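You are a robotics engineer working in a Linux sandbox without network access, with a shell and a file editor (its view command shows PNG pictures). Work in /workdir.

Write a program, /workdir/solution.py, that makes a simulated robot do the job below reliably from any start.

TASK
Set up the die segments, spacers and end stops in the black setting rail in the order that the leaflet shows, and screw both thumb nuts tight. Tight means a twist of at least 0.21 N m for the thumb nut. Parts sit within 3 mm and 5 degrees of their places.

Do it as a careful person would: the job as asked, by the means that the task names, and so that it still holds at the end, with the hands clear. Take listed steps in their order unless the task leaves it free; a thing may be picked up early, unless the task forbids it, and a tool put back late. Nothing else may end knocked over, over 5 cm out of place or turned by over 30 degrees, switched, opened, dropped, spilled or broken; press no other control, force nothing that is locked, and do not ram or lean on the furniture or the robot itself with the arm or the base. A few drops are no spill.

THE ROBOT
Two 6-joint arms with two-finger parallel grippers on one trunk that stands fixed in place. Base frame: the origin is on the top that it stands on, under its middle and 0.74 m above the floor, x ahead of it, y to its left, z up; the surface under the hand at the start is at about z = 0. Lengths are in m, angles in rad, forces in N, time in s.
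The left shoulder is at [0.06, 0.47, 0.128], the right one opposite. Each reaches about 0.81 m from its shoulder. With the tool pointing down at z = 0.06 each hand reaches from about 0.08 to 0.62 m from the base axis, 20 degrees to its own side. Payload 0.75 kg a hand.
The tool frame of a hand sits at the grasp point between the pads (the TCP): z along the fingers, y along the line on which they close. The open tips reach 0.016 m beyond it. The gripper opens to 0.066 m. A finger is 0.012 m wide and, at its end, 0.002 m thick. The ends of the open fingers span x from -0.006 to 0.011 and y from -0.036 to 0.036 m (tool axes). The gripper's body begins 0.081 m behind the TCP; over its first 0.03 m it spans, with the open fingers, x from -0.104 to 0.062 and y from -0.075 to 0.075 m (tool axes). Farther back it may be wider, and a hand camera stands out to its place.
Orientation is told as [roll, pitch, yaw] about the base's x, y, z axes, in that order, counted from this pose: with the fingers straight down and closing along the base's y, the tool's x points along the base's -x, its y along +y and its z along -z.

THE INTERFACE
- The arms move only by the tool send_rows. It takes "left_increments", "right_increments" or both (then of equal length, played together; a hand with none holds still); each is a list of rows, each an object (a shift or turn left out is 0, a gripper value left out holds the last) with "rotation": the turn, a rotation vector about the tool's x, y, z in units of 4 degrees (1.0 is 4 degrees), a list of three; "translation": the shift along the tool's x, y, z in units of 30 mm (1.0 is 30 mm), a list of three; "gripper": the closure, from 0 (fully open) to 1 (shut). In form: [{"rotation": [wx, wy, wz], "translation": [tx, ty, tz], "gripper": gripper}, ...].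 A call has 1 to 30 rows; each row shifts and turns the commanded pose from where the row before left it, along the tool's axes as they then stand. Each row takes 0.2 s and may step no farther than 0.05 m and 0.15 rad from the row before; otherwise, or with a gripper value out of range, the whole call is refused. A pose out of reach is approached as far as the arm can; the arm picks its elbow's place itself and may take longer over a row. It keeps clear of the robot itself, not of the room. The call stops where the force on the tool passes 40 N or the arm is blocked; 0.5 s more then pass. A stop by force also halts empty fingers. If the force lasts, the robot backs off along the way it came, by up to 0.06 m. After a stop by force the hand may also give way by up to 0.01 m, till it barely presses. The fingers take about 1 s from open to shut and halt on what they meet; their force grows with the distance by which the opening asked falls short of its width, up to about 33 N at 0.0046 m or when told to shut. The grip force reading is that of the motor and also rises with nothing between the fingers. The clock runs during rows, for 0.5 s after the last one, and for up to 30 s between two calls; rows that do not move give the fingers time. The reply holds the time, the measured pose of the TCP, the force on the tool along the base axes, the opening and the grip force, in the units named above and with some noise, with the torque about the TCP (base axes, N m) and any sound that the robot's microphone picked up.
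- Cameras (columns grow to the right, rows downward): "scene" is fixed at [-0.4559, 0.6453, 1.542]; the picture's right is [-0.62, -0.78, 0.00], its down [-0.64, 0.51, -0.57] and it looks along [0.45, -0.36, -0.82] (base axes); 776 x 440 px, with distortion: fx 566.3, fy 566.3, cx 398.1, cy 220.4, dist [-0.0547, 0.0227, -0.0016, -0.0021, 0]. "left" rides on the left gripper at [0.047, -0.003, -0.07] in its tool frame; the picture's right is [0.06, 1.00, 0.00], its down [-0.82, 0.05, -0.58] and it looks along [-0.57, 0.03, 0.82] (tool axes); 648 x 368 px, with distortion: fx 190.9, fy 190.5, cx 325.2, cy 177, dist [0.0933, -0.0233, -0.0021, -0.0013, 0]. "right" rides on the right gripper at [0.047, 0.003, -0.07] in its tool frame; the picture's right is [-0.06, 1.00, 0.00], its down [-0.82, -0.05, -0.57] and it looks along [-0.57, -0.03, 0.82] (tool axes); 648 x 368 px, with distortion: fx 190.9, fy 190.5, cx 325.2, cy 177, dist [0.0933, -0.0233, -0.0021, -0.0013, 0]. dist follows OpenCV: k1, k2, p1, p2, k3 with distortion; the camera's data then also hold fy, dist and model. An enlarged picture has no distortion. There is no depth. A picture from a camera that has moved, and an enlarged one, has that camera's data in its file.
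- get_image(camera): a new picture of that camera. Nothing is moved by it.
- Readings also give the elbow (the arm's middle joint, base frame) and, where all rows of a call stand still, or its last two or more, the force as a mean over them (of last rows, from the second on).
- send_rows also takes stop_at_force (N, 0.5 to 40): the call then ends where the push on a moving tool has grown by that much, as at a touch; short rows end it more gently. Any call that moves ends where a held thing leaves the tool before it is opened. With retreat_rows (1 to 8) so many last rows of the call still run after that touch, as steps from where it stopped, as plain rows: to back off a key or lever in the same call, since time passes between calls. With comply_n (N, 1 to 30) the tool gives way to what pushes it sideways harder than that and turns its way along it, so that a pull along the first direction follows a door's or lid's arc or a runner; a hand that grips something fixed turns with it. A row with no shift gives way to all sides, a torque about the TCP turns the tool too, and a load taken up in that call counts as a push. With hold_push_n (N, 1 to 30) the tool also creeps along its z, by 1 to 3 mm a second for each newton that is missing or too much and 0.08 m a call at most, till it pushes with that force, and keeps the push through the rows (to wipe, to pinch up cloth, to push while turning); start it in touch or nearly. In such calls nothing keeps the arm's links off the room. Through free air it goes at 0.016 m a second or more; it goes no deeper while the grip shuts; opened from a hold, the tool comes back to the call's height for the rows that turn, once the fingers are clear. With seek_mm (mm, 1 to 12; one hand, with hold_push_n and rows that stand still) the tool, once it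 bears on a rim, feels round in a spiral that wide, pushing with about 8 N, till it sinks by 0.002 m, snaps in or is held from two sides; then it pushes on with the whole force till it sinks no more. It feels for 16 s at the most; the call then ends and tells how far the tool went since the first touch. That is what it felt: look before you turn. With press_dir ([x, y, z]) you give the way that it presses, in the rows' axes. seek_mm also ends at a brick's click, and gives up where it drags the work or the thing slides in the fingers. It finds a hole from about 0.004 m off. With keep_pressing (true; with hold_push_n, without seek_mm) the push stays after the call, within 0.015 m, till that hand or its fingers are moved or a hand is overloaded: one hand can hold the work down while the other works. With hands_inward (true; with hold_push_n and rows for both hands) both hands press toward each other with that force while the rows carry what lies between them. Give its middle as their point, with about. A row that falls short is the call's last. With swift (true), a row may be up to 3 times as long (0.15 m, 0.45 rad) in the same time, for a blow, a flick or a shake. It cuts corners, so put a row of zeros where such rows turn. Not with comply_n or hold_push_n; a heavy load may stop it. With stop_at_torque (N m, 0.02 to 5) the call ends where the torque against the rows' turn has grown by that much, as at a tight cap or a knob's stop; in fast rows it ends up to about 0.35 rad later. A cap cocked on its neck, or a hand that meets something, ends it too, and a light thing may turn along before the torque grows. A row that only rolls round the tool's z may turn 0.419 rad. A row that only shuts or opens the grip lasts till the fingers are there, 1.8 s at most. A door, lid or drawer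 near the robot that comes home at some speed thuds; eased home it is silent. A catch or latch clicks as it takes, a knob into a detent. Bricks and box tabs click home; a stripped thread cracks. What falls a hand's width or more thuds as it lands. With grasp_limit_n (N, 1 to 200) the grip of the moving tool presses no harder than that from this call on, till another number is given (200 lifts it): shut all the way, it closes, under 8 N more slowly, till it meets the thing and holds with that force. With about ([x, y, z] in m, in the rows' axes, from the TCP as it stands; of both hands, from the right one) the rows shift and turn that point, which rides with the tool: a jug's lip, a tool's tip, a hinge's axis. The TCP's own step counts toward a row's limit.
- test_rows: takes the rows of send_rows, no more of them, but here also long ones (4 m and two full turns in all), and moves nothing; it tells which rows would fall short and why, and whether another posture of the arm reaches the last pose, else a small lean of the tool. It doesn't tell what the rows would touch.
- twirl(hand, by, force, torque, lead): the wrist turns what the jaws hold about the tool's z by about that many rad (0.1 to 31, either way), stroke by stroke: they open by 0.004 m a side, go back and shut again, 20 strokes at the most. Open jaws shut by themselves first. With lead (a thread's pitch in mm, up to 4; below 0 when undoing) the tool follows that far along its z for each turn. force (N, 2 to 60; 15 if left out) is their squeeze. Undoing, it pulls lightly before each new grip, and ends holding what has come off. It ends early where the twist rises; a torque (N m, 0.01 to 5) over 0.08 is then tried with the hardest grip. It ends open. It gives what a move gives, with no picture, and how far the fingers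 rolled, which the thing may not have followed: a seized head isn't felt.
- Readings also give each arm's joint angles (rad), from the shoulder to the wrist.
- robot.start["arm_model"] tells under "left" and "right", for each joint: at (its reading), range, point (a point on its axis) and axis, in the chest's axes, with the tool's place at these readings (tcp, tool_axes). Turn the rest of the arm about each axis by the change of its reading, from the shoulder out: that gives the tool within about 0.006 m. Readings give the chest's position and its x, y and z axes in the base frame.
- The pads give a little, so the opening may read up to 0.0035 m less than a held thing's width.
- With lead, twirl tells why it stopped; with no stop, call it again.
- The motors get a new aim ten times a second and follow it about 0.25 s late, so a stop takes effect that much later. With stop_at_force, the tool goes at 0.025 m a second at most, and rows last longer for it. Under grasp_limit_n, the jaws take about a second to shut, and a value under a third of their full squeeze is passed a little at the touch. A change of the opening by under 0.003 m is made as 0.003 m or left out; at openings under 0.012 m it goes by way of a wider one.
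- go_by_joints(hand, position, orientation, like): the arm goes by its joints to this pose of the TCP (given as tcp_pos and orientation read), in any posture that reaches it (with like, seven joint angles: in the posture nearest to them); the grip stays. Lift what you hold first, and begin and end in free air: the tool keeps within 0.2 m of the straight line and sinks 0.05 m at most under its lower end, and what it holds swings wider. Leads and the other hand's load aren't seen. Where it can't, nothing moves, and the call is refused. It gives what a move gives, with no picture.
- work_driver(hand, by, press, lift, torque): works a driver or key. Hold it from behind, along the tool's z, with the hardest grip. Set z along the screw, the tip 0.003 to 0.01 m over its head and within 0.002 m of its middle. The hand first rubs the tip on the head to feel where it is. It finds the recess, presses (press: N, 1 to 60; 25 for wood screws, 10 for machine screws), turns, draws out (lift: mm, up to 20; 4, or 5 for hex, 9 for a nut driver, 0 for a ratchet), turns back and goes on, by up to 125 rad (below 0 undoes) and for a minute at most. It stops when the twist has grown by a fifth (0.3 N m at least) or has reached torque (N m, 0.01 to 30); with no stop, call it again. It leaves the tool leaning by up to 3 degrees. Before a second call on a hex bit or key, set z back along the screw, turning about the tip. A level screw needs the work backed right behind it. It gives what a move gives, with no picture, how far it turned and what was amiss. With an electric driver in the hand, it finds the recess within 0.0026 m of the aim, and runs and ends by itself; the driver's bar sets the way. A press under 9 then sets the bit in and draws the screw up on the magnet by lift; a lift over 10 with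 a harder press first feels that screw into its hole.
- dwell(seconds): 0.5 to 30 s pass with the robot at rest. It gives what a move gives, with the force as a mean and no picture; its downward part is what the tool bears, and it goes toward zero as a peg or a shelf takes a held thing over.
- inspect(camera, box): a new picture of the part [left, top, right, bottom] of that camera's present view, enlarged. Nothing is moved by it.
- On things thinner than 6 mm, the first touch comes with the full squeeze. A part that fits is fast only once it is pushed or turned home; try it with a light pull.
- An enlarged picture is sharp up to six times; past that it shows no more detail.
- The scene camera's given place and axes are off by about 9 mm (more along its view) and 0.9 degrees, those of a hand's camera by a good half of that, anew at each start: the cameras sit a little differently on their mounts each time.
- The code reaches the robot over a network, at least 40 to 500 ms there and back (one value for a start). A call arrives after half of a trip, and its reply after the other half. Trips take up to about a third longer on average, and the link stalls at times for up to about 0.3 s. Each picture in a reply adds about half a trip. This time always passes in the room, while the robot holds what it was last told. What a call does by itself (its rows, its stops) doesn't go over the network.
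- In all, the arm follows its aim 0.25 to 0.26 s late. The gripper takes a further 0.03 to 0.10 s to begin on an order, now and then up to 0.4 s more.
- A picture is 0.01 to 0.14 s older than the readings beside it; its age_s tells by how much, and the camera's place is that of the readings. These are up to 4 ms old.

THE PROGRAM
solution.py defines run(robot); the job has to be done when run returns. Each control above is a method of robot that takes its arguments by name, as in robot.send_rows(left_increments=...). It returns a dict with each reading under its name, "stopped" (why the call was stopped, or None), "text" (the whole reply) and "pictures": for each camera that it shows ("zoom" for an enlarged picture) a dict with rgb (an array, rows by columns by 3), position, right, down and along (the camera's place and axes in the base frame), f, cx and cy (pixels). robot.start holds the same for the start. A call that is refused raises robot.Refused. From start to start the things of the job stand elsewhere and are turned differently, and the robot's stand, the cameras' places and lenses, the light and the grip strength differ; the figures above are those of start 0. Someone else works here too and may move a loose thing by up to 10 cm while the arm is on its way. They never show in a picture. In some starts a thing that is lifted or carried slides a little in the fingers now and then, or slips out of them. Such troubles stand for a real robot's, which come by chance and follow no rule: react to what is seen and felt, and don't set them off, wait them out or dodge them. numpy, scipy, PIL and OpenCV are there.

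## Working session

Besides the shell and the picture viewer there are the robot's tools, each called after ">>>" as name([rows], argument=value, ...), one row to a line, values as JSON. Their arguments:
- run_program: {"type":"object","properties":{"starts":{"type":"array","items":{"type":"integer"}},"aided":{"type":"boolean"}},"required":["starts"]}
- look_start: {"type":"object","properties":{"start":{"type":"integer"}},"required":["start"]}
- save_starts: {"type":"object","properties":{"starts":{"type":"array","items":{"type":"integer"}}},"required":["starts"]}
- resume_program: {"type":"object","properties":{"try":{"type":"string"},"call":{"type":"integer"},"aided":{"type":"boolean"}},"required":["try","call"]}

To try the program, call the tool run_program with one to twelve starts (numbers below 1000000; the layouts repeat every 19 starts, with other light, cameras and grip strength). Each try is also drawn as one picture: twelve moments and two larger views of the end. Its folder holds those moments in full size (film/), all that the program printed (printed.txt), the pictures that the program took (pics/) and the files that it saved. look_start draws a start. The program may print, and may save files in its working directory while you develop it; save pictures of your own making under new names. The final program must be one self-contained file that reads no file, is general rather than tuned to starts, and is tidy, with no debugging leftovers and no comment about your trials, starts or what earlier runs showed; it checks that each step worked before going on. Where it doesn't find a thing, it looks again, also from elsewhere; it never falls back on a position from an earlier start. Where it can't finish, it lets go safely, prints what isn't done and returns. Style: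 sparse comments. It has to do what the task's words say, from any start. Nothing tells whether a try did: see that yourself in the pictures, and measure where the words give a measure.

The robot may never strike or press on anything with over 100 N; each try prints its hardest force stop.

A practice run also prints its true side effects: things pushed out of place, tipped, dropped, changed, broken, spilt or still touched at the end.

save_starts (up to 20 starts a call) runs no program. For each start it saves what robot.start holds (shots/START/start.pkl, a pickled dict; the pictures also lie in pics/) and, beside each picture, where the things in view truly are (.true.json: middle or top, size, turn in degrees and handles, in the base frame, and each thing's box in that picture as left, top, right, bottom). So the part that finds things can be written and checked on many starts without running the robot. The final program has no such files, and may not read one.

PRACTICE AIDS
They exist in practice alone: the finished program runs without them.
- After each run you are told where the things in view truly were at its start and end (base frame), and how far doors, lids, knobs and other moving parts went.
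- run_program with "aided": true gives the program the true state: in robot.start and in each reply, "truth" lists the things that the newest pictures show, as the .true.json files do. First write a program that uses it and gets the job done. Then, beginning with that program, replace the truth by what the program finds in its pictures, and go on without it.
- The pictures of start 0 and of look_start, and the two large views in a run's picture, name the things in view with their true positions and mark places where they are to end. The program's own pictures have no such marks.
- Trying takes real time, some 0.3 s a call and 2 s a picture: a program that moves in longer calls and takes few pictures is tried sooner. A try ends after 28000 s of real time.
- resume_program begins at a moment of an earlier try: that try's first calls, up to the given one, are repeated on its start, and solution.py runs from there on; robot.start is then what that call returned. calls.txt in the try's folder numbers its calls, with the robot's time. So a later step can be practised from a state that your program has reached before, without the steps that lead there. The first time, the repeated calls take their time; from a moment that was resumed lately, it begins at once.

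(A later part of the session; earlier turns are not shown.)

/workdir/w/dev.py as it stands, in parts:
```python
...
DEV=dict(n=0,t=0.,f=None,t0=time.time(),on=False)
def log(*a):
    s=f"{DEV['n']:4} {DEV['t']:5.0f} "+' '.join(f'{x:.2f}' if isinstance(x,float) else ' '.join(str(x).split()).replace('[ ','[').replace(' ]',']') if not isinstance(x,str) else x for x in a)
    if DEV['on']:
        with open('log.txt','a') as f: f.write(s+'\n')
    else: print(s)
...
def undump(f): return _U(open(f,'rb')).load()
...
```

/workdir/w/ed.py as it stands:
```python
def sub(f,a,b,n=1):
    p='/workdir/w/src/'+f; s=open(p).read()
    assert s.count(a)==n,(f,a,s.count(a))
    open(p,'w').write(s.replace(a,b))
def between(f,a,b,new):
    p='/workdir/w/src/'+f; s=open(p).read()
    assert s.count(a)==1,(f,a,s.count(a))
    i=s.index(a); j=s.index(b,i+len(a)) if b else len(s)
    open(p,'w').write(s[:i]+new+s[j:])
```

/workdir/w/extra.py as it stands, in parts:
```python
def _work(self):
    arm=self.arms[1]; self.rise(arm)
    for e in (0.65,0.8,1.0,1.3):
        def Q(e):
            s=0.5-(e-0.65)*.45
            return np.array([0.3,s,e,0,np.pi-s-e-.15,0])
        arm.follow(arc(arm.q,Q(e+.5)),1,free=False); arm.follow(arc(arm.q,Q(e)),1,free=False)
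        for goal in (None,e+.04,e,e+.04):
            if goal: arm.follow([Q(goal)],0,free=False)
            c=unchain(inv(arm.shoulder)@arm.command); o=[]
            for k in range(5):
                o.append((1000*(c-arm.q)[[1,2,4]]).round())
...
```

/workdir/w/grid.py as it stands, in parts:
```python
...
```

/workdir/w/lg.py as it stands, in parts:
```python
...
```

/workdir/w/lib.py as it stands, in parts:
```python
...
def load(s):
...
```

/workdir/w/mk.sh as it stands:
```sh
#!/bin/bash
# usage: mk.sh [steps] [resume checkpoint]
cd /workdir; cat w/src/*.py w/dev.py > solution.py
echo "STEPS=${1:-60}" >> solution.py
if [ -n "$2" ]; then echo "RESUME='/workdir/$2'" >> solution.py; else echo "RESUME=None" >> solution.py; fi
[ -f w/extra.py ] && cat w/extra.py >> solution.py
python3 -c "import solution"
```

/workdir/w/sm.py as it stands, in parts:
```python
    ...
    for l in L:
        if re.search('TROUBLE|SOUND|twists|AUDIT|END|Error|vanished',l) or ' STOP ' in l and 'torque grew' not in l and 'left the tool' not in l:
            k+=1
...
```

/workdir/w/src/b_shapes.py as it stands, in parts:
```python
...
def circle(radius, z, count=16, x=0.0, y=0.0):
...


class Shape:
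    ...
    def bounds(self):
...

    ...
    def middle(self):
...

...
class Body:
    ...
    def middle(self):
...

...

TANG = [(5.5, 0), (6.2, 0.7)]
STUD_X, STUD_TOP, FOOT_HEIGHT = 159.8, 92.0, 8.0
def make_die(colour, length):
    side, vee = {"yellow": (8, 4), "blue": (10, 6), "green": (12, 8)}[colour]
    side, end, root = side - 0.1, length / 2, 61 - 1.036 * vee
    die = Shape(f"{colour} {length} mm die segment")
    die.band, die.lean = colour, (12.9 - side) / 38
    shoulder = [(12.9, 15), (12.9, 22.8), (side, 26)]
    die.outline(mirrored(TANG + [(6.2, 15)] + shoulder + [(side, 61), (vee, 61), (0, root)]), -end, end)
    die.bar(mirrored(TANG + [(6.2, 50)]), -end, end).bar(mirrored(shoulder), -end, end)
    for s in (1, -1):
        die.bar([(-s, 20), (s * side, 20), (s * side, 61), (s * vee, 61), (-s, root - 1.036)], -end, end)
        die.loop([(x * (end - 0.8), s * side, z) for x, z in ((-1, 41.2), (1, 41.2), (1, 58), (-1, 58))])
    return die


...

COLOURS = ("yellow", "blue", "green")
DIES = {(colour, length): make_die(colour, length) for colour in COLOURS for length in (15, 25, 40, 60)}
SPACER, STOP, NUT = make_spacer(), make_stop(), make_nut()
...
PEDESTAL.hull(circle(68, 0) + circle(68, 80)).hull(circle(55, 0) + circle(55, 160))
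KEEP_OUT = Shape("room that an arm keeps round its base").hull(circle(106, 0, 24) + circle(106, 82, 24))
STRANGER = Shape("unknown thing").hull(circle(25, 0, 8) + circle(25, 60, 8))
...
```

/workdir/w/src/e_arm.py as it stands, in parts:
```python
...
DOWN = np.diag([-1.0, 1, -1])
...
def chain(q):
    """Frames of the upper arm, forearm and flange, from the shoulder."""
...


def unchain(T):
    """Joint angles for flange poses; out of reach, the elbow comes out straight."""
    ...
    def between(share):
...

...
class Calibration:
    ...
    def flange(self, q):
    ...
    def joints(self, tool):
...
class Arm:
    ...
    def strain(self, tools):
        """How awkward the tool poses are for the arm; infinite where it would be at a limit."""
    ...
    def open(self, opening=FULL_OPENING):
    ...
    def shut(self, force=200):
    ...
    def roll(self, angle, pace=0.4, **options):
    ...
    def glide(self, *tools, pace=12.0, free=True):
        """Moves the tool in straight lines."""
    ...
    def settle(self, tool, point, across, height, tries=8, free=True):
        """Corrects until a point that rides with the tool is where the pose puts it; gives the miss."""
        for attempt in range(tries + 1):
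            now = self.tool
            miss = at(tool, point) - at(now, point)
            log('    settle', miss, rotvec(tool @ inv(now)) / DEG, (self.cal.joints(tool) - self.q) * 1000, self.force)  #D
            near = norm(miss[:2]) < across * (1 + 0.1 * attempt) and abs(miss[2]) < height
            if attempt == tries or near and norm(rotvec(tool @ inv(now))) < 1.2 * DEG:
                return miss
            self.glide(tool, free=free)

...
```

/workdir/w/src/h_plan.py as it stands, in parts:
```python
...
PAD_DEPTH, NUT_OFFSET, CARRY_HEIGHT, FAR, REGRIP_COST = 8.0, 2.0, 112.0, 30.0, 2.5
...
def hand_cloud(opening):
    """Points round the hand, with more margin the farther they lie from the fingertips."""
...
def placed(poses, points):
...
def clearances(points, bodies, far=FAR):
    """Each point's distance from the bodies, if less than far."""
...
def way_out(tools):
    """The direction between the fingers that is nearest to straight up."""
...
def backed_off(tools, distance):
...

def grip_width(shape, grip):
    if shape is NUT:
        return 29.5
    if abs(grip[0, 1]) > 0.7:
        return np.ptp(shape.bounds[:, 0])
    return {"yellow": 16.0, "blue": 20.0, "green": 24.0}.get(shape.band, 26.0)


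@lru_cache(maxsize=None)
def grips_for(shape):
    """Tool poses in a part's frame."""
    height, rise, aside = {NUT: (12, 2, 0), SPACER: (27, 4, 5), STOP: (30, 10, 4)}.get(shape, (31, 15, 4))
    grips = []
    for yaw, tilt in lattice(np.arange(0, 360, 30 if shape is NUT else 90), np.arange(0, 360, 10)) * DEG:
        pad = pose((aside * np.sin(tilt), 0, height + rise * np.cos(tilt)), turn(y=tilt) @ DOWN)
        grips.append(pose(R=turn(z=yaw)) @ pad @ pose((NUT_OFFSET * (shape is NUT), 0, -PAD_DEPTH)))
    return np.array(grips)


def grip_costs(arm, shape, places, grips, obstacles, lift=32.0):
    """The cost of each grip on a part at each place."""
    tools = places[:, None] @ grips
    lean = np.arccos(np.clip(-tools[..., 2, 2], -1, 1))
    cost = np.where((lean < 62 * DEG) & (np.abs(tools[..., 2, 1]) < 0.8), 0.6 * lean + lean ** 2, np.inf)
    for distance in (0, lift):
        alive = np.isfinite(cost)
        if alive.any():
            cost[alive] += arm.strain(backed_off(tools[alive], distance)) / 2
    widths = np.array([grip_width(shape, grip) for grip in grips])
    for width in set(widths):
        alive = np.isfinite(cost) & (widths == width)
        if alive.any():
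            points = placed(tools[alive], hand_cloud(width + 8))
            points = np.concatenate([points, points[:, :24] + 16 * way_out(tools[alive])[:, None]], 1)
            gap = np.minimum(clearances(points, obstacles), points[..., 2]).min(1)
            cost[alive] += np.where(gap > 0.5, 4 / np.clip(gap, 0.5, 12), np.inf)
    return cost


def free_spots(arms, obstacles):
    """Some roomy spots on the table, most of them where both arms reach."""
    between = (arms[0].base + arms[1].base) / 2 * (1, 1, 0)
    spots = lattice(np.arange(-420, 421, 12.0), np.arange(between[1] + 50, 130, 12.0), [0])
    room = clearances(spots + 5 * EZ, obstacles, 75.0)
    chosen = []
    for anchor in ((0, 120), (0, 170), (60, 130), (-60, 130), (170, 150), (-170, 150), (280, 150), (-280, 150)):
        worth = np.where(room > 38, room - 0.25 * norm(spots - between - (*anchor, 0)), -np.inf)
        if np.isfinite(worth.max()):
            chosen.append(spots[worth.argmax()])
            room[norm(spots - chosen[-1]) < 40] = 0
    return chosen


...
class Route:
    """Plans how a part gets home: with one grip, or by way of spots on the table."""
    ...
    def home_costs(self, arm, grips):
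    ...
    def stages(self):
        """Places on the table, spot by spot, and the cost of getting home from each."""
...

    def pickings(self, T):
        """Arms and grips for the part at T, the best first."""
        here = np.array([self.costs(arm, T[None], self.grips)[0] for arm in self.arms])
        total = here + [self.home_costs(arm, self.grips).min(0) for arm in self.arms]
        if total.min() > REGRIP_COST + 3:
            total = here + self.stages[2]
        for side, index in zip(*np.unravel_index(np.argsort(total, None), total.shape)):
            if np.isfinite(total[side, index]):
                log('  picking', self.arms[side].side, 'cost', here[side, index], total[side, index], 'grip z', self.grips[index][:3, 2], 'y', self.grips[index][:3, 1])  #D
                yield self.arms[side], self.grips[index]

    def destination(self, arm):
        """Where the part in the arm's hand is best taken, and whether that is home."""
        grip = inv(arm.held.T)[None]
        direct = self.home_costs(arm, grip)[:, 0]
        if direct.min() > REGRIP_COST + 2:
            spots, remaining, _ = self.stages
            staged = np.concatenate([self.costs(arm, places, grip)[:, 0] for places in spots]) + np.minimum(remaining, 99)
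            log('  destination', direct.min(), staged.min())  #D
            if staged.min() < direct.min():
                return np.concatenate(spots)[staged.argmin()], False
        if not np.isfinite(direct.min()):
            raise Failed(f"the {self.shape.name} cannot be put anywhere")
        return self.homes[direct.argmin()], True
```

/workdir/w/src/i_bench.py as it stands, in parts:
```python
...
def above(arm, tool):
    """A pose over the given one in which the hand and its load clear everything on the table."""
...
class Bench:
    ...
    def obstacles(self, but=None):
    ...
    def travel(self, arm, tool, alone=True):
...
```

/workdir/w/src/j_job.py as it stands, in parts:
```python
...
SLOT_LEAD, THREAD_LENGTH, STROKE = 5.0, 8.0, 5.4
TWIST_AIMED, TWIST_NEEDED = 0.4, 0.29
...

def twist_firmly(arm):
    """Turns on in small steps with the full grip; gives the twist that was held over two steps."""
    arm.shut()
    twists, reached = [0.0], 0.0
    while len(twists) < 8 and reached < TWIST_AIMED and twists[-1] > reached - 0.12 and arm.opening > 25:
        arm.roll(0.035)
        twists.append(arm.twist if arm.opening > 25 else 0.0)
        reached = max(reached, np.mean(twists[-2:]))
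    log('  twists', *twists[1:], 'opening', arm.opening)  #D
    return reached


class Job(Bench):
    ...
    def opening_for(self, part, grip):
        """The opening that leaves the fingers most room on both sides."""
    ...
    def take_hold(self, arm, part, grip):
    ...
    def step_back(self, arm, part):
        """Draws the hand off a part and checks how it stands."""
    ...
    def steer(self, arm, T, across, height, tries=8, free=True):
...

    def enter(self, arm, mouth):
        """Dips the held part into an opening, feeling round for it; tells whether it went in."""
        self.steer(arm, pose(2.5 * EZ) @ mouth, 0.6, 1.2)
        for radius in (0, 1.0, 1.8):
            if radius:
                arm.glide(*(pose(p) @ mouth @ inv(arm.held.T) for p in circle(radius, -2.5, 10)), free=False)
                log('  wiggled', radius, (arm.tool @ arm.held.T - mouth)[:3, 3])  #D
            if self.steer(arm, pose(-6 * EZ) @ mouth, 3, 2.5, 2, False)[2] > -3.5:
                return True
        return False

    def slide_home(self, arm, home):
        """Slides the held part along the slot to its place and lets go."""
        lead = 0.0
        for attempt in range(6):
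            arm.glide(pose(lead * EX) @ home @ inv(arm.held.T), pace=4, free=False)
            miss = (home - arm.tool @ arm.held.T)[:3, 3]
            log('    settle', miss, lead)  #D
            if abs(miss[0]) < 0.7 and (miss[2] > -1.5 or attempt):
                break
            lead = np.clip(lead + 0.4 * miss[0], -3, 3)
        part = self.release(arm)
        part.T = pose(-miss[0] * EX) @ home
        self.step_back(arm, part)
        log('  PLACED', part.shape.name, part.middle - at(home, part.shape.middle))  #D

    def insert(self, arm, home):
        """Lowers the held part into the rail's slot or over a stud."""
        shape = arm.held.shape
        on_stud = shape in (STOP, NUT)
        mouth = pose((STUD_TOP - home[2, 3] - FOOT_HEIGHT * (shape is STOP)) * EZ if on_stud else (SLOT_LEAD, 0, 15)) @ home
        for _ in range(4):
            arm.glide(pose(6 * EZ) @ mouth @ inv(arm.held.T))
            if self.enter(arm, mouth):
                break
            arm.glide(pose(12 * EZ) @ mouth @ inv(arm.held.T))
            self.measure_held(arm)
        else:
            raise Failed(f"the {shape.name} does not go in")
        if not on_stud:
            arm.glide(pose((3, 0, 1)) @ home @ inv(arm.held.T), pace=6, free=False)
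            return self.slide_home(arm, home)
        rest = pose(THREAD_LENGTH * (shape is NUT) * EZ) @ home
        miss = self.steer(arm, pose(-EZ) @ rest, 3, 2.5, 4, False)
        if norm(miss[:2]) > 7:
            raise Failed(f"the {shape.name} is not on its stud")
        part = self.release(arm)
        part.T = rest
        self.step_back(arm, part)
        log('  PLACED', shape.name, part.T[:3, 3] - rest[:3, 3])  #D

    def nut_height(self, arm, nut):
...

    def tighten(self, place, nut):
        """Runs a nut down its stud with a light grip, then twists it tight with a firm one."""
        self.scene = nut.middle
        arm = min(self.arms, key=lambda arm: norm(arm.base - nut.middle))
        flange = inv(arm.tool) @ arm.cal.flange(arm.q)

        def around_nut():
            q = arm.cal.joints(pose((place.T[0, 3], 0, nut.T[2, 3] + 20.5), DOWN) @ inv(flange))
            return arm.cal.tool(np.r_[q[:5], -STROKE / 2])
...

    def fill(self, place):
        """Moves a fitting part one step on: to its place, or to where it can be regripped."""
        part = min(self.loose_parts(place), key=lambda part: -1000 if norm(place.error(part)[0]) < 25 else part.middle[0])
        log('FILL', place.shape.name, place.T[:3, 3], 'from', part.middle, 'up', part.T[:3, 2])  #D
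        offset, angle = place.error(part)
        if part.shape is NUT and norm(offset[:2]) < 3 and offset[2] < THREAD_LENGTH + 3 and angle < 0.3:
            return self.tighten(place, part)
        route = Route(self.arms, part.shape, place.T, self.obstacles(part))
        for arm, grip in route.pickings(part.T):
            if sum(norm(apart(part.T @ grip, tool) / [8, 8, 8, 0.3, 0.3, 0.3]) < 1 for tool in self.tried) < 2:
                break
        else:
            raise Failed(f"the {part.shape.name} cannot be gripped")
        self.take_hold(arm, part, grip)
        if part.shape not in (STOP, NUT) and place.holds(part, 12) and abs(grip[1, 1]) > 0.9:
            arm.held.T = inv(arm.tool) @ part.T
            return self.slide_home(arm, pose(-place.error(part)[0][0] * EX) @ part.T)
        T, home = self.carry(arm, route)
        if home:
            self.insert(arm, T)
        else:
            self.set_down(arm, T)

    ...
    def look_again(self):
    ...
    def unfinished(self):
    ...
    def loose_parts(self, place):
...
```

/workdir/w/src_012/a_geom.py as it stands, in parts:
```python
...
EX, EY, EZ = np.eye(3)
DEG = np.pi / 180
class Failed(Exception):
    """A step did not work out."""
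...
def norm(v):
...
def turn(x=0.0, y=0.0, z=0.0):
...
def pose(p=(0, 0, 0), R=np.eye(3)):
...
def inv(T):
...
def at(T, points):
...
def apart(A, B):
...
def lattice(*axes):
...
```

```bash
cd /workdir && rm w/extra.py; export OMP_NUM_THREADS=1 OPENBLAS_NUM_THREADS=1; awk '$1>=443 && $1<=448' runs/015_start1/calls.log | cut -c1-200; cat > /tmp/t.py <<'EOF'
exec(open('/workdir/w/lib.py').read())
import dev_fix if False else None
EOF
cat > /tmp/t.py <<'EOF'
exec(open('/workdir/w/lib.py').read())
job=undump('/workdir/runs/015_start1/c0442.pk'); place=job.unfinished()[0]; part=job.loose_parts(place)[0]
route=Route(job.arms,part.shape,place.T,job.obstacles(part))
arm,grip=next(route.pickings(part.T)); print(arm.base, part.T[:3,:3].round(2))
for d in (0,32):
    T=backed_off(part.T@grip,d); q=arm.cal.joints(T); C=arm.shoulder@chain(q)[2]
    w=job.opening_for(part,grip); P=at(C,hand_cloud(w)); r=norm(P[:,:2]-arm.shoulder[:2,3]); i=np.argsort(r)[:400:12]
    print(w,np.round(q,2).tolist(),[(int(r[k]),int(P[k,2])) for k in i])
T=above(arm,backed_off(part.T@grip,32)); print(np.round(arm.cal.joints(T),2).tolist())
S=pickle.load(open('/workdir/shots/1/start.pkl','rb')); print(S['arm_model']['right']['range'],S['arm_model']['right']['at'], unchain(inv(arm.shoulder)@pose(1000*np.array(S['right_tcp_pos']),turn(*S['right_orientation'])@DOWN)).round(2).tolist())
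EOF
python3 /tmp/t.py
```

```text
443 661.6 right send_rows [69.59, 2.47, 128.81] q [0.9354, 0.3566, 1.4154, 0.0877, 1.4129, -0.5768] c [0.9366, 0.3223, 1.4017, 0.0929, 1.4183, -0.5735] w 48.3 0.0 F [-0.5, -2.1, -4.8]
444 664.8 right send_rows [384.21, -119.24, 128.26] q [0.8685, -0.447, 2.4482, -0.2788, 1.5498, -0.6257] c [0.8588, -0.4611, 2.4497, -0.2784, 1.5617, -0.6346] w 66.0 0.1 F [4.6, 5.7, 0.3]
445 664.8 right get_image [384.21, -119.24, 128.26] q [0.8685, -0.447, 2.4482, -0.2788, 1.5498, -0.6257] c [0.8588, -0.4611, 2.4497, -0.2784, 1.5617, -0.6346] w 66.0 None F [4.6, 5.7, 0.3]
446 666.8 right send_rows [385.21, -119.64, 128.45] q [0.8643, -0.4513, 2.45, -0.2776, 1.5508, -0.6302] c [0.8588, -0.4611, 2.4497, -0.2784, 1.5617, -0.6346] w 31.1 0.0 F [3.5, 4.5, 0.1]
447 667.9 right send_rows [383.87, -118.93, 106.25] q [0.8627, -0.4087, 2.4988, -0.2785, 1.4567, -0.588] c [0.8546, -0.3442, 2.5455, -0.2875, 1.369, -0.5572] w 31.1 0.0 F [0.2, 1.1, 4.7]
448 669.4 right send_rows [385.66, -120.12, 125.29] q [0.8648, -0.4436, 2.4575, -0.2777, 1.542, -0.6192] c [0.8604, -0.4479, 2.441, -0.2767, 1.5455, -0.625] w 31.1 0.0 F [-3.2, -2.7, -4.3]
   0     0   picking right cost 1.55 3.61 grip z [0.5 -0. -0.9] y [-0. -1. 0.]
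[ 437.1 -255.1  128.6] [[ 1.  -0.1 -0. ]
 [ 0.1  1.  -0. ]
 [ 0.   0.   1. ]]
31.0 [0.86, -0.24, 2.6, -0.31, 1.23, -0.5] [(70, 136), (105, 110), (111, 36), (115, 42), (122, 131), (131, 96), (142, 35), (149, 50), (156, 62), (165, 91), (176, 75), (183, 82), (199, 281), (217, 81), (256, 250)]
31.0 [0.86, -0.34, 2.54, -0.29, 1.37, -0.56] [(70, 168), (105, 141), (111, 67), (115, 74), (122, 99), (131, 127), (141, 74), (149, 81), (156, 93), (165, 105), (176, 106), (183, 114), (199, 313), (217, 205), (256, 282)]
[0.86, -0.44, 2.45, -0.28, 1.56, -0.63]
[[-3.05433, 3.05433], [-1.81514, 1.22173], [0.0, 0.0], [0.03491, 3.10669], [-3.05433, 3.05433], [-1.8326, 2.19911], [-3.05433, 3.05433]] [1.06483, 0.44611, 0.0, 0.7182, 0.00052, 1.99055, 1.06343] [1.07, 0.45, 0.72, -0.0, 1.99, 1.07]
```

```bash
cd /workdir && export OMP_NUM_THREADS=1 OPENBLAS_NUM_THREADS=1
cat > /tmp/e5.py <<'EOF'
exec(open('/workdir/w/ed.py').read())
sub('b_shapes.py','circle(106, 0, 24) + circle(106, 82, 24)','circle(112, 0, 24) + circle(112, 85, 24)')
sub('e_arm.py','''            near = norm(miss[:2]) < across * (1 + 0.1 * attempt) and abs(miss[2]) < height
''','''            near = max(norm(miss[:2]) / across, abs(miss[2]) / height) < 1 + 0.1 * attempt
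''')
between('h_plan.py','def grip_width(','def free_spots','''def grip_width(shape, grip):
    axis = np.abs(grip[:3, 1]).argmax()
    if axis == 1 and shape.band:
        return 2.0 * DIE_SIZES[shape.band][0]
    return float(np.round(np.ptp(shape.bounds[:, axis])))


@lru_cache(maxsize=None)
def grips_for(shape):
    """Tool poses in a part's frame: closing across its sides or ends, or from its top to its foot."""
    height, rise, aside = {NUT: (12, 2, 0), SPACER: (27, 4, 5), STOP: (30, 10, 4)}.get(shape, (31, 15, 4))
    pads = []
    for yaw, tilt in lattice(np.arange(0, 360, 30 if shape is NUT else 90), np.arange(0, 360, 10)) * DEG:
        pad = pose((aside * np.sin(tilt), 0, height + rise * np.cos(tilt)), turn(y=tilt) @ DOWN)
        pads.append(pose(R=turn(z=yaw)) @ pad @ pose(NUT_OFFSET * (shape is NUT) * EX))
    for flip, yaw in lattice([-90, 90], np.arange(0, 360, 15)) * DEG if shape is not STOP else ():
        pads.append(pose(shape.middle, turn(x=flip, z=yaw)))
    return np.array(pads) @ pose(-PAD_DEPTH * EZ)


def tool_costs(arm, tools, widths, obstacles, lift=32.0):
    """The cost of each tool pose, with the fingers round something of the given width."""
    lean = np.arccos(np.clip(-tools[..., 2, 2], -1, 1))
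    cost = np.where((lean < 62 * DEG) & (np.abs(tools[..., 2, 1]) < 0.8), 0.6 * lean + lean ** 2, np.inf)
    for distance in (0, lift):
        alive = np.isfinite(cost)
        if alive.any():
            cost[alive] += arm.strain(backed_off(tools[alive], distance)) / 2
    for width in np.unique(widths):
        alive = np.isfinite(cost) & (widths == width)
        if alive.any():
            points = placed(tools[alive], hand_cloud(width + 8))
            points = np.concatenate([points, points[:, :24] + 16 * way_out(tools[alive])[:, None]], 1)
            gap = np.minimum(clearances(points, obstacles), points[..., 2]).min(1)
            cost[alive] += np.where(gap > 0.5, 4 / np.clip(gap, 0.5, 12), np.inf)
    return cost


def grip_costs(arm, shape, places, grips, obstacles, lift=32.0):
    """The cost of each grip on a part at each place; grips from top to foot are a last resort."""
    widths = np.array([grip_width(shape, grip) for grip in grips])
    return tool_costs(arm, places[:, None] @ grips, widths, obstacles, lift) + 5 * np.abs(grips[:, 2, 1]).round()


''')
sub('b_shapes.py','''    side, vee = {"yellow": (8, 4), "blue": (10, 6), "green": (12, 8)}[colour]
''','''    side, vee = DIE_SIZES[colour]
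''')
sub('b_shapes.py','TANG = [','DIE_SIZES = {"yellow": (8, 4), "blue": (10, 6), "green": (12, 8)}  # half widths of the body and of the V\nTANG = [')
sub('b_shapes.py','COLOURS = ("yellow", "blue", "green")\n','')
sub('b_shapes.py','for colour in COLOURS','for colour in DIE_SIZES')
between('h_plan.py','    def pickings(','    def destination','''    def pickings(self, T):
        """Arms and grips for the part at T, the best first."""
        here = np.array([self.costs(arm, T[None], self.grips)[0] for arm in self.arms])
        direct = here + [self.home_costs(arm, self.grips).min(0) for arm in self.arms]
        yield from self._ranked(direct, REGRIP_COST + 3)
        yield from self._ranked(here + self.stages[2], np.inf)

    def _ranked(self, costs, limit):
        for side, index in zip(*np.unravel_index(np.argsort(costs, None), costs.shape)):
            if costs[side, index] < limit:
                DEV['pick'] = (self.arms[side].side, 'cost', costs[side, index], 'grip z', self.grips[index][:3, 2], 'y', self.grips[index][:3, 1])  #D
                yield self.arms[side], self.grips[index]

''')
between('j_job.py','    def enter(self','    def slide_home','''    def enter(self, arm, mouth):
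        """Dips the held part into an opening, sliding it lightly over the rim; tells whether it went in."""
        self.steer(arm, pose(2.5 * EZ) @ mouth, 0.6, 1.2)
        aim = np.array([0, 0, -2.0])
        for probe in [(0, 0, 0)] * 4 + circle(1.0, 0, 6):
            arm.glide(pose(aim) @ mouth @ inv(arm.held.T), pace=2, free=False)
            offset = (arm.tool @ arm.held.T - mouth)[:3, 3]
            log('    dip', offset, aim, arm.force)  #D
            if offset[2] < -4 or norm(offset[:2]) > 4.5:
                return norm(offset[:2]) < 4.5
            aim = np.r_[np.clip(aim + 0.6 * (probe - offset), -3, 3)[:2], offset[2] - 4]
        return False

''')
sub('j_job.py','if norm(miss[:2]) > 7:','if norm(miss[:2]) > 6 or (mouth - arm.tool @ arm.held.T)[2, 3] < 6:')
between('j_job.py','    def tighten(self','    def fill(','''    def surround(self, arm, nut, roll, across):
        """Centres the open fingers on a nut that is on its stud, and measures its height."""
        arm.open(44)
        arm.roll(roll - arm.q[5])
        axis = (inv(arm.tool) @ arm.cal.flange(arm.q))[:3, 3]
        if norm(arm.settle(round_nut(arm, nut, roll), axis, across, 1.6)) > 4:
            raise Failed("the fingers did not get round the thumb nut")
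        nut.T = pose((*nut.T[:2, 3], self.nut_height(arm, nut)))

    def tighten(self, place, nut):
        """Runs a nut down its stud with a light grip, then twists it tight with a firm one."""
        self.scene, nut.T = nut.middle, pose((place.T[0, 3], 0, nut.T[2, 3]))
        arm = min(self.arms, key=lambda arm: norm(arm.base - nut.middle))
        self.travel(arm, above(arm, round_nut(arm, nut, -STROKE / 2)))
        for _ in range(16):
            self.surround(arm, nut, -STROKE / 2, 1.3)
            left = nut.T[2, 3] - place.T[2, 3]
            squeeze, pace = (14, 0.4) if left > 2.2 else (22, 0.19)
            arm.shut(squeeze)
            stopped = arm.roll(STROKE, pace, stop_at_torque=0.15)
            log('  stroke', left, stopped, arm.q[5], arm.twist, arm.opening)  #D
            twists = [0.0]
            while left < (2.5 if stopped else 0.5) and len(twists) < 7 and max(twists) < TWIST_AIMED:
                self.surround(arm, nut, arm.q[5] - np.pi * (arm.q[5] > 1), 0.8)
                twists.append(twist_firmly(arm))
            if max(twists) > TWIST_NEEDED:
                place.tight = True
                arm.open(44)
                return self.step_back(arm, nut)
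        raise Failed("the thumb nut does not come tight")

    def drag(self, part):
        """Draws a part that cannot be gripped towards free room, with the fingertips on its top."""
        self.scene = part.middle
        for arm, tool, way in drags(self.arms, part, self.obstacles(part)):
            if self.untried(tool):
                break
        else:
            raise Failed(f"the {part.shape.name} cannot be reached")
        log('  DRAG', arm.side, tool[:3, 3], tool[:3, 2], way)  #D
        self.tried.append(tool)
        self.travel(arm, above(arm, tool))
        arm.open(8)
        arm.glide(backed_off(tool, 12))
        arm.settle(backed_off(tool, 4), 16 * EZ, 1.5, 1.5)
        arm.glide(pose(-5 * EZ) @ tool, pose(way - 5 * EZ) @ tool, pace=3, free=False)
        self.rise(arm)
        self.parts.remove(part)
        self.look_again()

    def untried(self, tool):
        return sum(norm(apart(tool, old) / (8, 8, 8, 0.3, 0.3, 0.3)) < 1 for old in self.tried) < 2

''')
between('j_job.py','            if sum(norm(apart(part.T @ grip, tool)','        self.take_hold(','''            if self.untried(part.T @ grip):
                break
        else:
            return self.drag(part)
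        log('  picking', *DEV['pick'])  #D
''')
sub('j_job.py','def twist_firmly','''def round_nut(arm, nut, roll):
    """The tool pose that puts the wrist's axis on a nut's."""
    q = arm.cal.joints(pose(nut.T[:3, 3] + 20.5 * EZ, DOWN) @ inv(arm.cal.flange(arm.q)) @ arm.tool)
    return arm.cal.tool(np.r_[q[:5], roll])


def twist_firmly''')
sub('h_plan.py','def free_spots','''def drags(arms, part, obstacles):
    """Arms, tool poses and ways for dragging a part by its top, the best first."""
    skin = at(part.T, part.shape.skin[0])
    top = skin[np.argmax(skin[:, 2] - 0.5 * norm(skin[:, :2] - part.middle[:2]))]
    turns = lattice([-20, 0, 20], [-20, 0, 20], np.arange(0, 360, 30)) * DEG
    tools = np.array([pose(top, turn(*angles) @ DOWN) for angles in turns]) @ pose(-16 * EZ)
    options = []
    for way, arm in itertools.product(np.array(circle(35, 0, 12)), arms):
        room = np.mean([clearances(skin + share * way, obstacles).mean() for share in (0.3, 0.6, 1)])
        costs = sum(tool_costs(arm, pose(share * way) @ tools, 0, obstacles) for share in (0, 0.5, 1)) - room
        options += [(cost, arm, tool, way) for cost, tool in zip(costs, tools) if np.isfinite(cost)]
    return [option[1:] for option in sorted(options, key=lambda option: option[0])]


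def free_spots''')
EOF
python3 /tmp/e5.py && w/mk.sh 120 runs/015_start5/c0146.pk; sed -i 's/sum(.wiggled. in l for l in L)/sum(" dip " in l for l in L)/; s/.wiggles./"dips"/; s/TROUBLE|SOUND/TROUBLE|DRAG|SOUND/' w/sm.py; python3 w/q4.py 015_start5 -155 130 14 45 137 150 3
```

```text
(no output)
```

View /workdir/w/g.png

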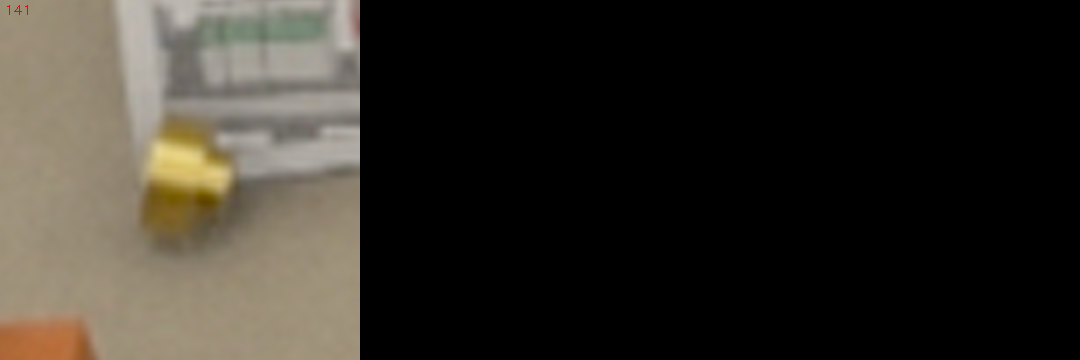

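```bash
cd /workdir && w/mk.sh 9 runs/015_start5/c0146.pk
```

```text
(no output)
```

>>> resume_program(try="015_start5", call=146, aided=true)

```text
start 5: the program ran to its end; ended at 731 s after 303 calls; force stops 0; side effects: none; picture: runs/018_start5/film.png
truly, at the start (base frame, m): end stop middle [0.318, 0.412, 0.047], turned -90.0 degrees; long yellow die segment middle [0.177, -0.002, 0.031], turned 145.0 degrees; short yellow die segment middle [0.317, 0.349, 0.044], turned -90.0 degrees; middle yellow die segment middle [0.228, 0.348, 0.031], turned 12.0 degrees; spacer block middle [0.27, 0.315, 0.022], turned 167.0 degrees; middle blue die segment middle [0.438, -0.062, 0.031], turned -95.0 degrees; long blue die segment middle [0.176, 0.113, 0.031], turned -133.0 degrees; short blue die segment middle [0.402, 0.371, 0.044], turned -90.0 degrees; spacer block middle [0.245, -0.372, 0.022], turned -30.0 degrees; short green die segment middle [0.317, -0.408, 0.044], turned -90.0 degrees; middle green die segment middle [0.266, -0.277, 0.031], turned 130.0 degrees; long green die segment middle [0.453, 0.009, 0.031], turned 29.0 degrees; end stop middle [0.318, -0.472, 0.047], turned -90.0 degrees; thumb nut middle [0.299, -0.08, 0.009], turned 75.0 degrees; thumb nut middle [0.276, -0.15, 0.009], turned 146.0 degrees; longest yellow die segment middle [0.402, 0.302, 0.044], turned -90.0 degrees
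truly, at the end (base frame, m): end stop middle [0.36, 0.13, 0.047], turned -90.0 degrees; long yellow die segment middle [0.36, 0.092, 0.044], turned 90.0 degrees; short yellow die segment middle [0.36, 0.064, 0.044], turned -90.0 degrees; middle yellow die segment middle [0.228, 0.348, 0.031], turned 12.0 degrees; spacer block middle [0.27, 0.315, 0.022], turned 167.0 degrees; middle blue die segment middle [0.438, -0.062, 0.031], turned -95.0 degrees; long blue die segment middle [0.176, 0.113, 0.031], turned -133.0 degrees; short blue die segment middle [0.402, 0.371, 0.044], turned -90.0 degrees; spacer block middle [0.245, -0.372, 0.022], turned -30.0 degrees; short green die segment middle [0.317, -0.408, 0.044], turned -90.0 degrees; middle green die segment middle [0.266, -0.277, 0.031], turned 130.0 degrees; long green die segment middle [0.453, 0.009, 0.031], turned 29.0 degrees; end stop middle [0.318, -0.472, 0.047], turned -90.0 degrees; thumb nut middle [0.36, 0.13, 0.083], turned -117.0 degrees; thumb nut middle [0.276, -0.15, 0.009], turned 146.0 degrees; longest green die segment middle [0.403, -0.46, 0.044], turned -90.0 degrees
```

```bash
cd /workdir && python3 w/lg.py 018_start5 | cut -c1-170 | head -90
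```

```text
 146  0 FILL thumb nut [-159.8 0. 74.] from [-155.1 129.9 14.] up [0.9 0.5 0.]
 146  0  picking left cost 23.91 grip z [0.3 -1. 0.] y [-0. 0. 1.]
 151  265  refit thumb nut n 147 sup 0.15 moved [-0.4 0.6 -0.] [-0. 0. -1.1] at [-155.5 130.5 14.]
 151  265 TROUBLE the thumb nut is not where it was
 161  280  identify thumb nut [-151.2 127.5 15.6] up [-1. 0.3 0.] sup 0.33 paint 1.60 merit 5556 rival 0.68 upright
 161  280  identify thumb nut [-151.2 127.5 15.6] up [-1. 0.3 0.] sup 0.33 paint 1.60 merit 5556 rival 0.68 upright
 161  280  stock 17 missing ['thumb nut'] strangers [(array([-154.3, 129.2, 18.6]), 222.0)]
 170  306  identify thumb nut [-151.3 129.1 15.3] up [-1. 0. 0.1] sup 0.33 paint 1.69 merit 5767 rival 0.66 upright
 170  306  identify thumb nut [-151.3 129.1 15.3] up [-1. 0. 0.1] sup 0.33 paint 1.69 merit 5767 rival 0.66 upright
 170  306  stock 17 missing ['thumb nut'] strangers [(array([-153.7, 128.8, 17.3]), 420.5)]
 170  306  identify thumb nut [-151.7 128.7 14.2] up [-0.9 0.1 0.3] sup 0.88 paint 1.76 merit 12499 rival 0.41 leaning
 170  306  stock 18 missing [] strangers []
 170  306 FILL thumb nut [-159.8 0. 74.] from [-151.7 128.7 14.2] up [-0.9 0.1 0.3]
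 170  306  DRAG left [-154.5 128. 46.4] [0. 0. -1.] [-9.1 -33.8 0.]
              settle [-1.9 -2.6 -9.3] [0.8 1.3 0.7]
 185  352  identify thumb nut [-156.8 106.3 13.4] up [-1. -0. -0.] sup 0.84 paint 1.76 merit 10570 rival 0.25 upright
 185  352  stock 18 missing [] strangers [(array([85.2, 168.3, 62.7]), 41.0)]
 185  352 FILL thumb nut [-159.8 0. 74.] from [-156.8 106.3 13.4] up [-1. -0. -0.]
 185  352  picking left cost 12.99 grip z [-0. -1. 0.] y [1. -0. 0.]
 190  366  refit thumb nut n 162 sup 0.84 moved [0.1 -0. 0.3] [-0. 0.1 -0.] at [-156.7 106.2 13.7]
              settle [0.2 0.8 -3.1] [0. 0.4 -0.9]
 192  370  gripped 27.20 29.00
 194  372  held thumb nut n 101 sup 0.97 moved [-0.9 0. 0.5] [0. -0.3 -0.3] at [-155.8 105. 125.8]
 194  372  destination inf 12.11
 194  372  to [-91.8 -121.2 14.6] [0.9 0.5 0.] False
 197  381  held thumb nut n 103 sup 0.97 moved [-0.1 -0. 0.1] [-0. 0.1 0.] at [-83.3 -112.9 29.7]
              settle [-1.1 -3.1 1.] [-0.7 -2.1 0.6] [-0.7 -2.1 -11.4] [-0.9 -1. -1.7] [-0.1 -0.5 -0.4]
 201  385  set down [-0.7 0.4 -0.9 0.1 -0.1 -0.1]
 204  389  refit thumb nut n 165 sup 0.85 moved [-0.1 0.9 -0.2] [0.1 -0.2 -0.1] at [-84.8 -115.5 14.4]
 204  389 FILL thumb nut [-159.8 0. 74.] from [-84.8 -115.5 14.4] up [0.9 0.5 0.]
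 204  389  picking right cost 8.98 grip z [-0. -0.6 -0.8] y [-1. 0. 0.]
 211  407  refit thumb nut n 212 sup 0.95 moved [0.3 0.6 -1.1] [-0.1 0.1 0.2] at [-84.4 -114.9 13.3]
              settle [-1. 2.3 -3.] [0.5 1.2 0.6] [-0.3 -0.7 0.3]
 214  411  gripped 27.20 29.00
 216  414  held thumb nut n 176 sup 0.97 moved [-0.3 -0.1 0.] [-0.1 -0.1 -0.] at [-82.6 -115. 122.9]
 216  414  destination inf 6.00
 216  414  to [24. -104.7 0.] [0. 0. 1.] False
 219  422  held thumb nut n 187 sup 0.96 moved [0.2 0. -0.1] [-0.1 0.2 -0.1] at [22.7 -103.6 26.]
              settle [1.5 -1.2 -1.2] [1.5 -1.2 -13.2] [-0.7 0.3 -0.]
 221  425  set down [0.8 -0.3 0.2 -0.5 -0.1 0.1]
 224  428  refit thumb nut n 214 sup 0.98 moved [0. -0.6 0.3] [-0.3 -0.4 0.1] at [24.9 -105.6 9.3]
 224  428 FILL thumb nut [-159.8 0. 74.] from [24.9 -105.6 9.3] up [-0. 0. 1.]
 224  428  picking left cost 1.60 grip z [0. 0. -1.] y [-1. 0. 0.]
 231  444  refit thumb nut n 219 sup 0.83 moved [0.2 0.4 -0.2] [0.1 -0. 0.] at [25.1 -105.2 9.1]
              settle [-3.8 2.6 -12.3] [-0.1 2.9 1.1] [0.5 1.9 1.7] [-0.6 0.6 1.] [-1.3 0.2 -2.8] [-0.8 0.4 -0.1]
 237  451  gripped 27.20 29.00
 239  454  held thumb nut n 169 sup 0.99 moved [-0.5 -0. 0.1] [-0.3 -0.1 0.1] at [26.2 -104.9 115.3]
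 239  454  to [-159.8 0. 74.] [0. 0. 1.] True
 242  458  held thumb nut n 169 sup 0.96 moved [-0.1 0. 0.2] [-0.2 0.1 0.1] at [-160.2 -0.6 118.1]
              settle [-0.4 1. -2.8] [-0.2 0.9 -7.2] [-0.2 0.4 -3.4] [0.3 1. -0.2] [0.5 0.7 0.3] [0.8 1. 1.] [0.9 1.2 1.1] [0.8 0.9 0.8] [0.6 0.7 0.7]
 251  467  dip [-0.8 0.3 -0.3] [0. 0. -2.] [2.1 -1.3 12.8]
 252  469  dip [-0.1 -0.2 -5.5] [0.5 -0.2 -4.3] [0.1 -1. 3.4]
              settle [0.1 0.2 -5.5] [-0.5 0.9 -0.3]
 256  474  refit thumb nut n 225 sup 0.91 moved [0. -0.4 -0.1] [-0.1 -0. -0.3] at [-159.8 -0.4 90.9]
 256  474  PLACED thumb nut [0. -0.4 -0.1]
 256  474 FILL thumb nut [-159.8 0. 74.] from [-159.8 -0.4 90.9] up [-0. 0. 1.]
              settle [0.1 -0.7 -25.4] [-1. -0.2 -0.3]
 261  483  nut thumb nut n 204 sup 0.87 moved [0.1 0.3 -0.3] [-0. 0. -0.] at [-159.7 0.3 90.6]
 263  489  stroke 7.59 False 2.69 -0.02 27.40
              settle [-0.7 -0.3 4.2] [0.4 1.5 3.4] [-0.3 1. -0.2]
 268  495  nut thumb nut n 198 sup 0.86 moved [0.1 0.6 -0.8] [0.1 0.2 -0.] at [-159.7 0.6 89.8]
 270  501  stroke 6.84 False 2.69 0.02 27.40
              settle [-1.8 -0. -4.3] [0.1 0.2 0.7]
 274  506  nut thumb nut n 203 sup 0.92 moved [0.3 0.4 -1.5] [0.2 -0.1 0.] at [-159.5 0.4 88.3]
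 276  512  stroke 5.34 False 2.69 0.04 27.40
              settle [1.8 0.7 3.] [-1.2 -1.4 -1.1] [-0.2 -1.1 0.4]
 281  519  nut thumb nut n 205 sup 0.85 moved [0.3 0.4 -0.8] [-0. 0. -0.] at [-159.5 0.4 87.5]
 283  524  stroke 4.50 False 2.68 -0.00 27.60
              settle [1.6 1.5 3.9] [-0.7 -1.2 -1.2]
 287  531  nut thumb nut n 201 sup 0.85 moved [-0. 0.3 -0.8] [-0.1 0.1 0.] at [-159.8 0.3 86.7]
 289  538  stroke 3.72 False 2.69 0.01 26.40
              settle [-2.7 -3.3 -7.9] [-0.4 -1.7 -2.2] [1.4 0.1 -1.1]
 294  545  nut thumb nut n 197 sup 0.93 moved [0.4 0.3 -1.3] [0.1 -0.3 -0.] at [-159.4 0.3 85.4]
 296  551  stroke 2.38 False 2.68 0.06 27.40
              settle [0.8 2.4 -3.6] [-0.5 -0.2 -1.3]
 300  557  nut thumb nut n 200 sup 0.87 moved [-0.1 0.3 -1.2] [-0.1 0.2 -0.] at [-159.9 0.3 84.1]
 302  566  stroke 1.14 False 2.69 0.02 27.20
              settle [-1.6 -2.1 -1.6] [0.5 -0.1 1.9] [-0.7 -1.3 -2.3] [1.6 2.7 2.4] [-1.1 0.7 0.3]
 309  575  nut thumb nut n 200 sup 0.87 moved [-0.1 0.2 -0.9] [0.1 0.2 0.] at [-159.9 0.2 83.2]
 311  578  STOP send_rows stopped in row 3 (left hand): the torque grew by the amount asked; the commanded pose is now the measured one time: 577.9 | left_tcp_pos: [0.358
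 311  578  stroke 0.23 True -2.35 -0.05 27.60
              settle [-2.4 0.6 -1.] [0.4 -1.1 -1.5] [0.6 0. -0.9]
 316  582  nut thumb nut n 204 sup 0.88 moved [0.3 0.1 -0.] [-0.1 0.1 0.] at [-159.5 0.1 83.2]
 324  590  twists 0.30 0.31 0.32 0.28 0.34 0.32 0.31 opening 28.80
              settle [1.2 1.9 3.9] [1.3 0.9 2.4] [1.2 0.4 1.3] [0.7 0. 0.7]
 330  595  nut thumb nut n 210 sup 0.86 moved [0.3 0. -0.] [-0.1 -0. -0.] at [-159.5 0. 83.2]
 335  601  twists 0.32 0.24 0.24 0.12 opening 29.20
              settle [-1.7 0.3 -2.3] [0.1 0.7 -0.4]
 339  604  nut thumb nut n 212 sup 0.88 moved [0.4 0. -0.1] [-0.2 -0.1 -0.] at [-159.4 0. 83.1]
 346  611  twists 0.13 0.11 0.16 0.07 0.06 0.02 opening 28.80
```

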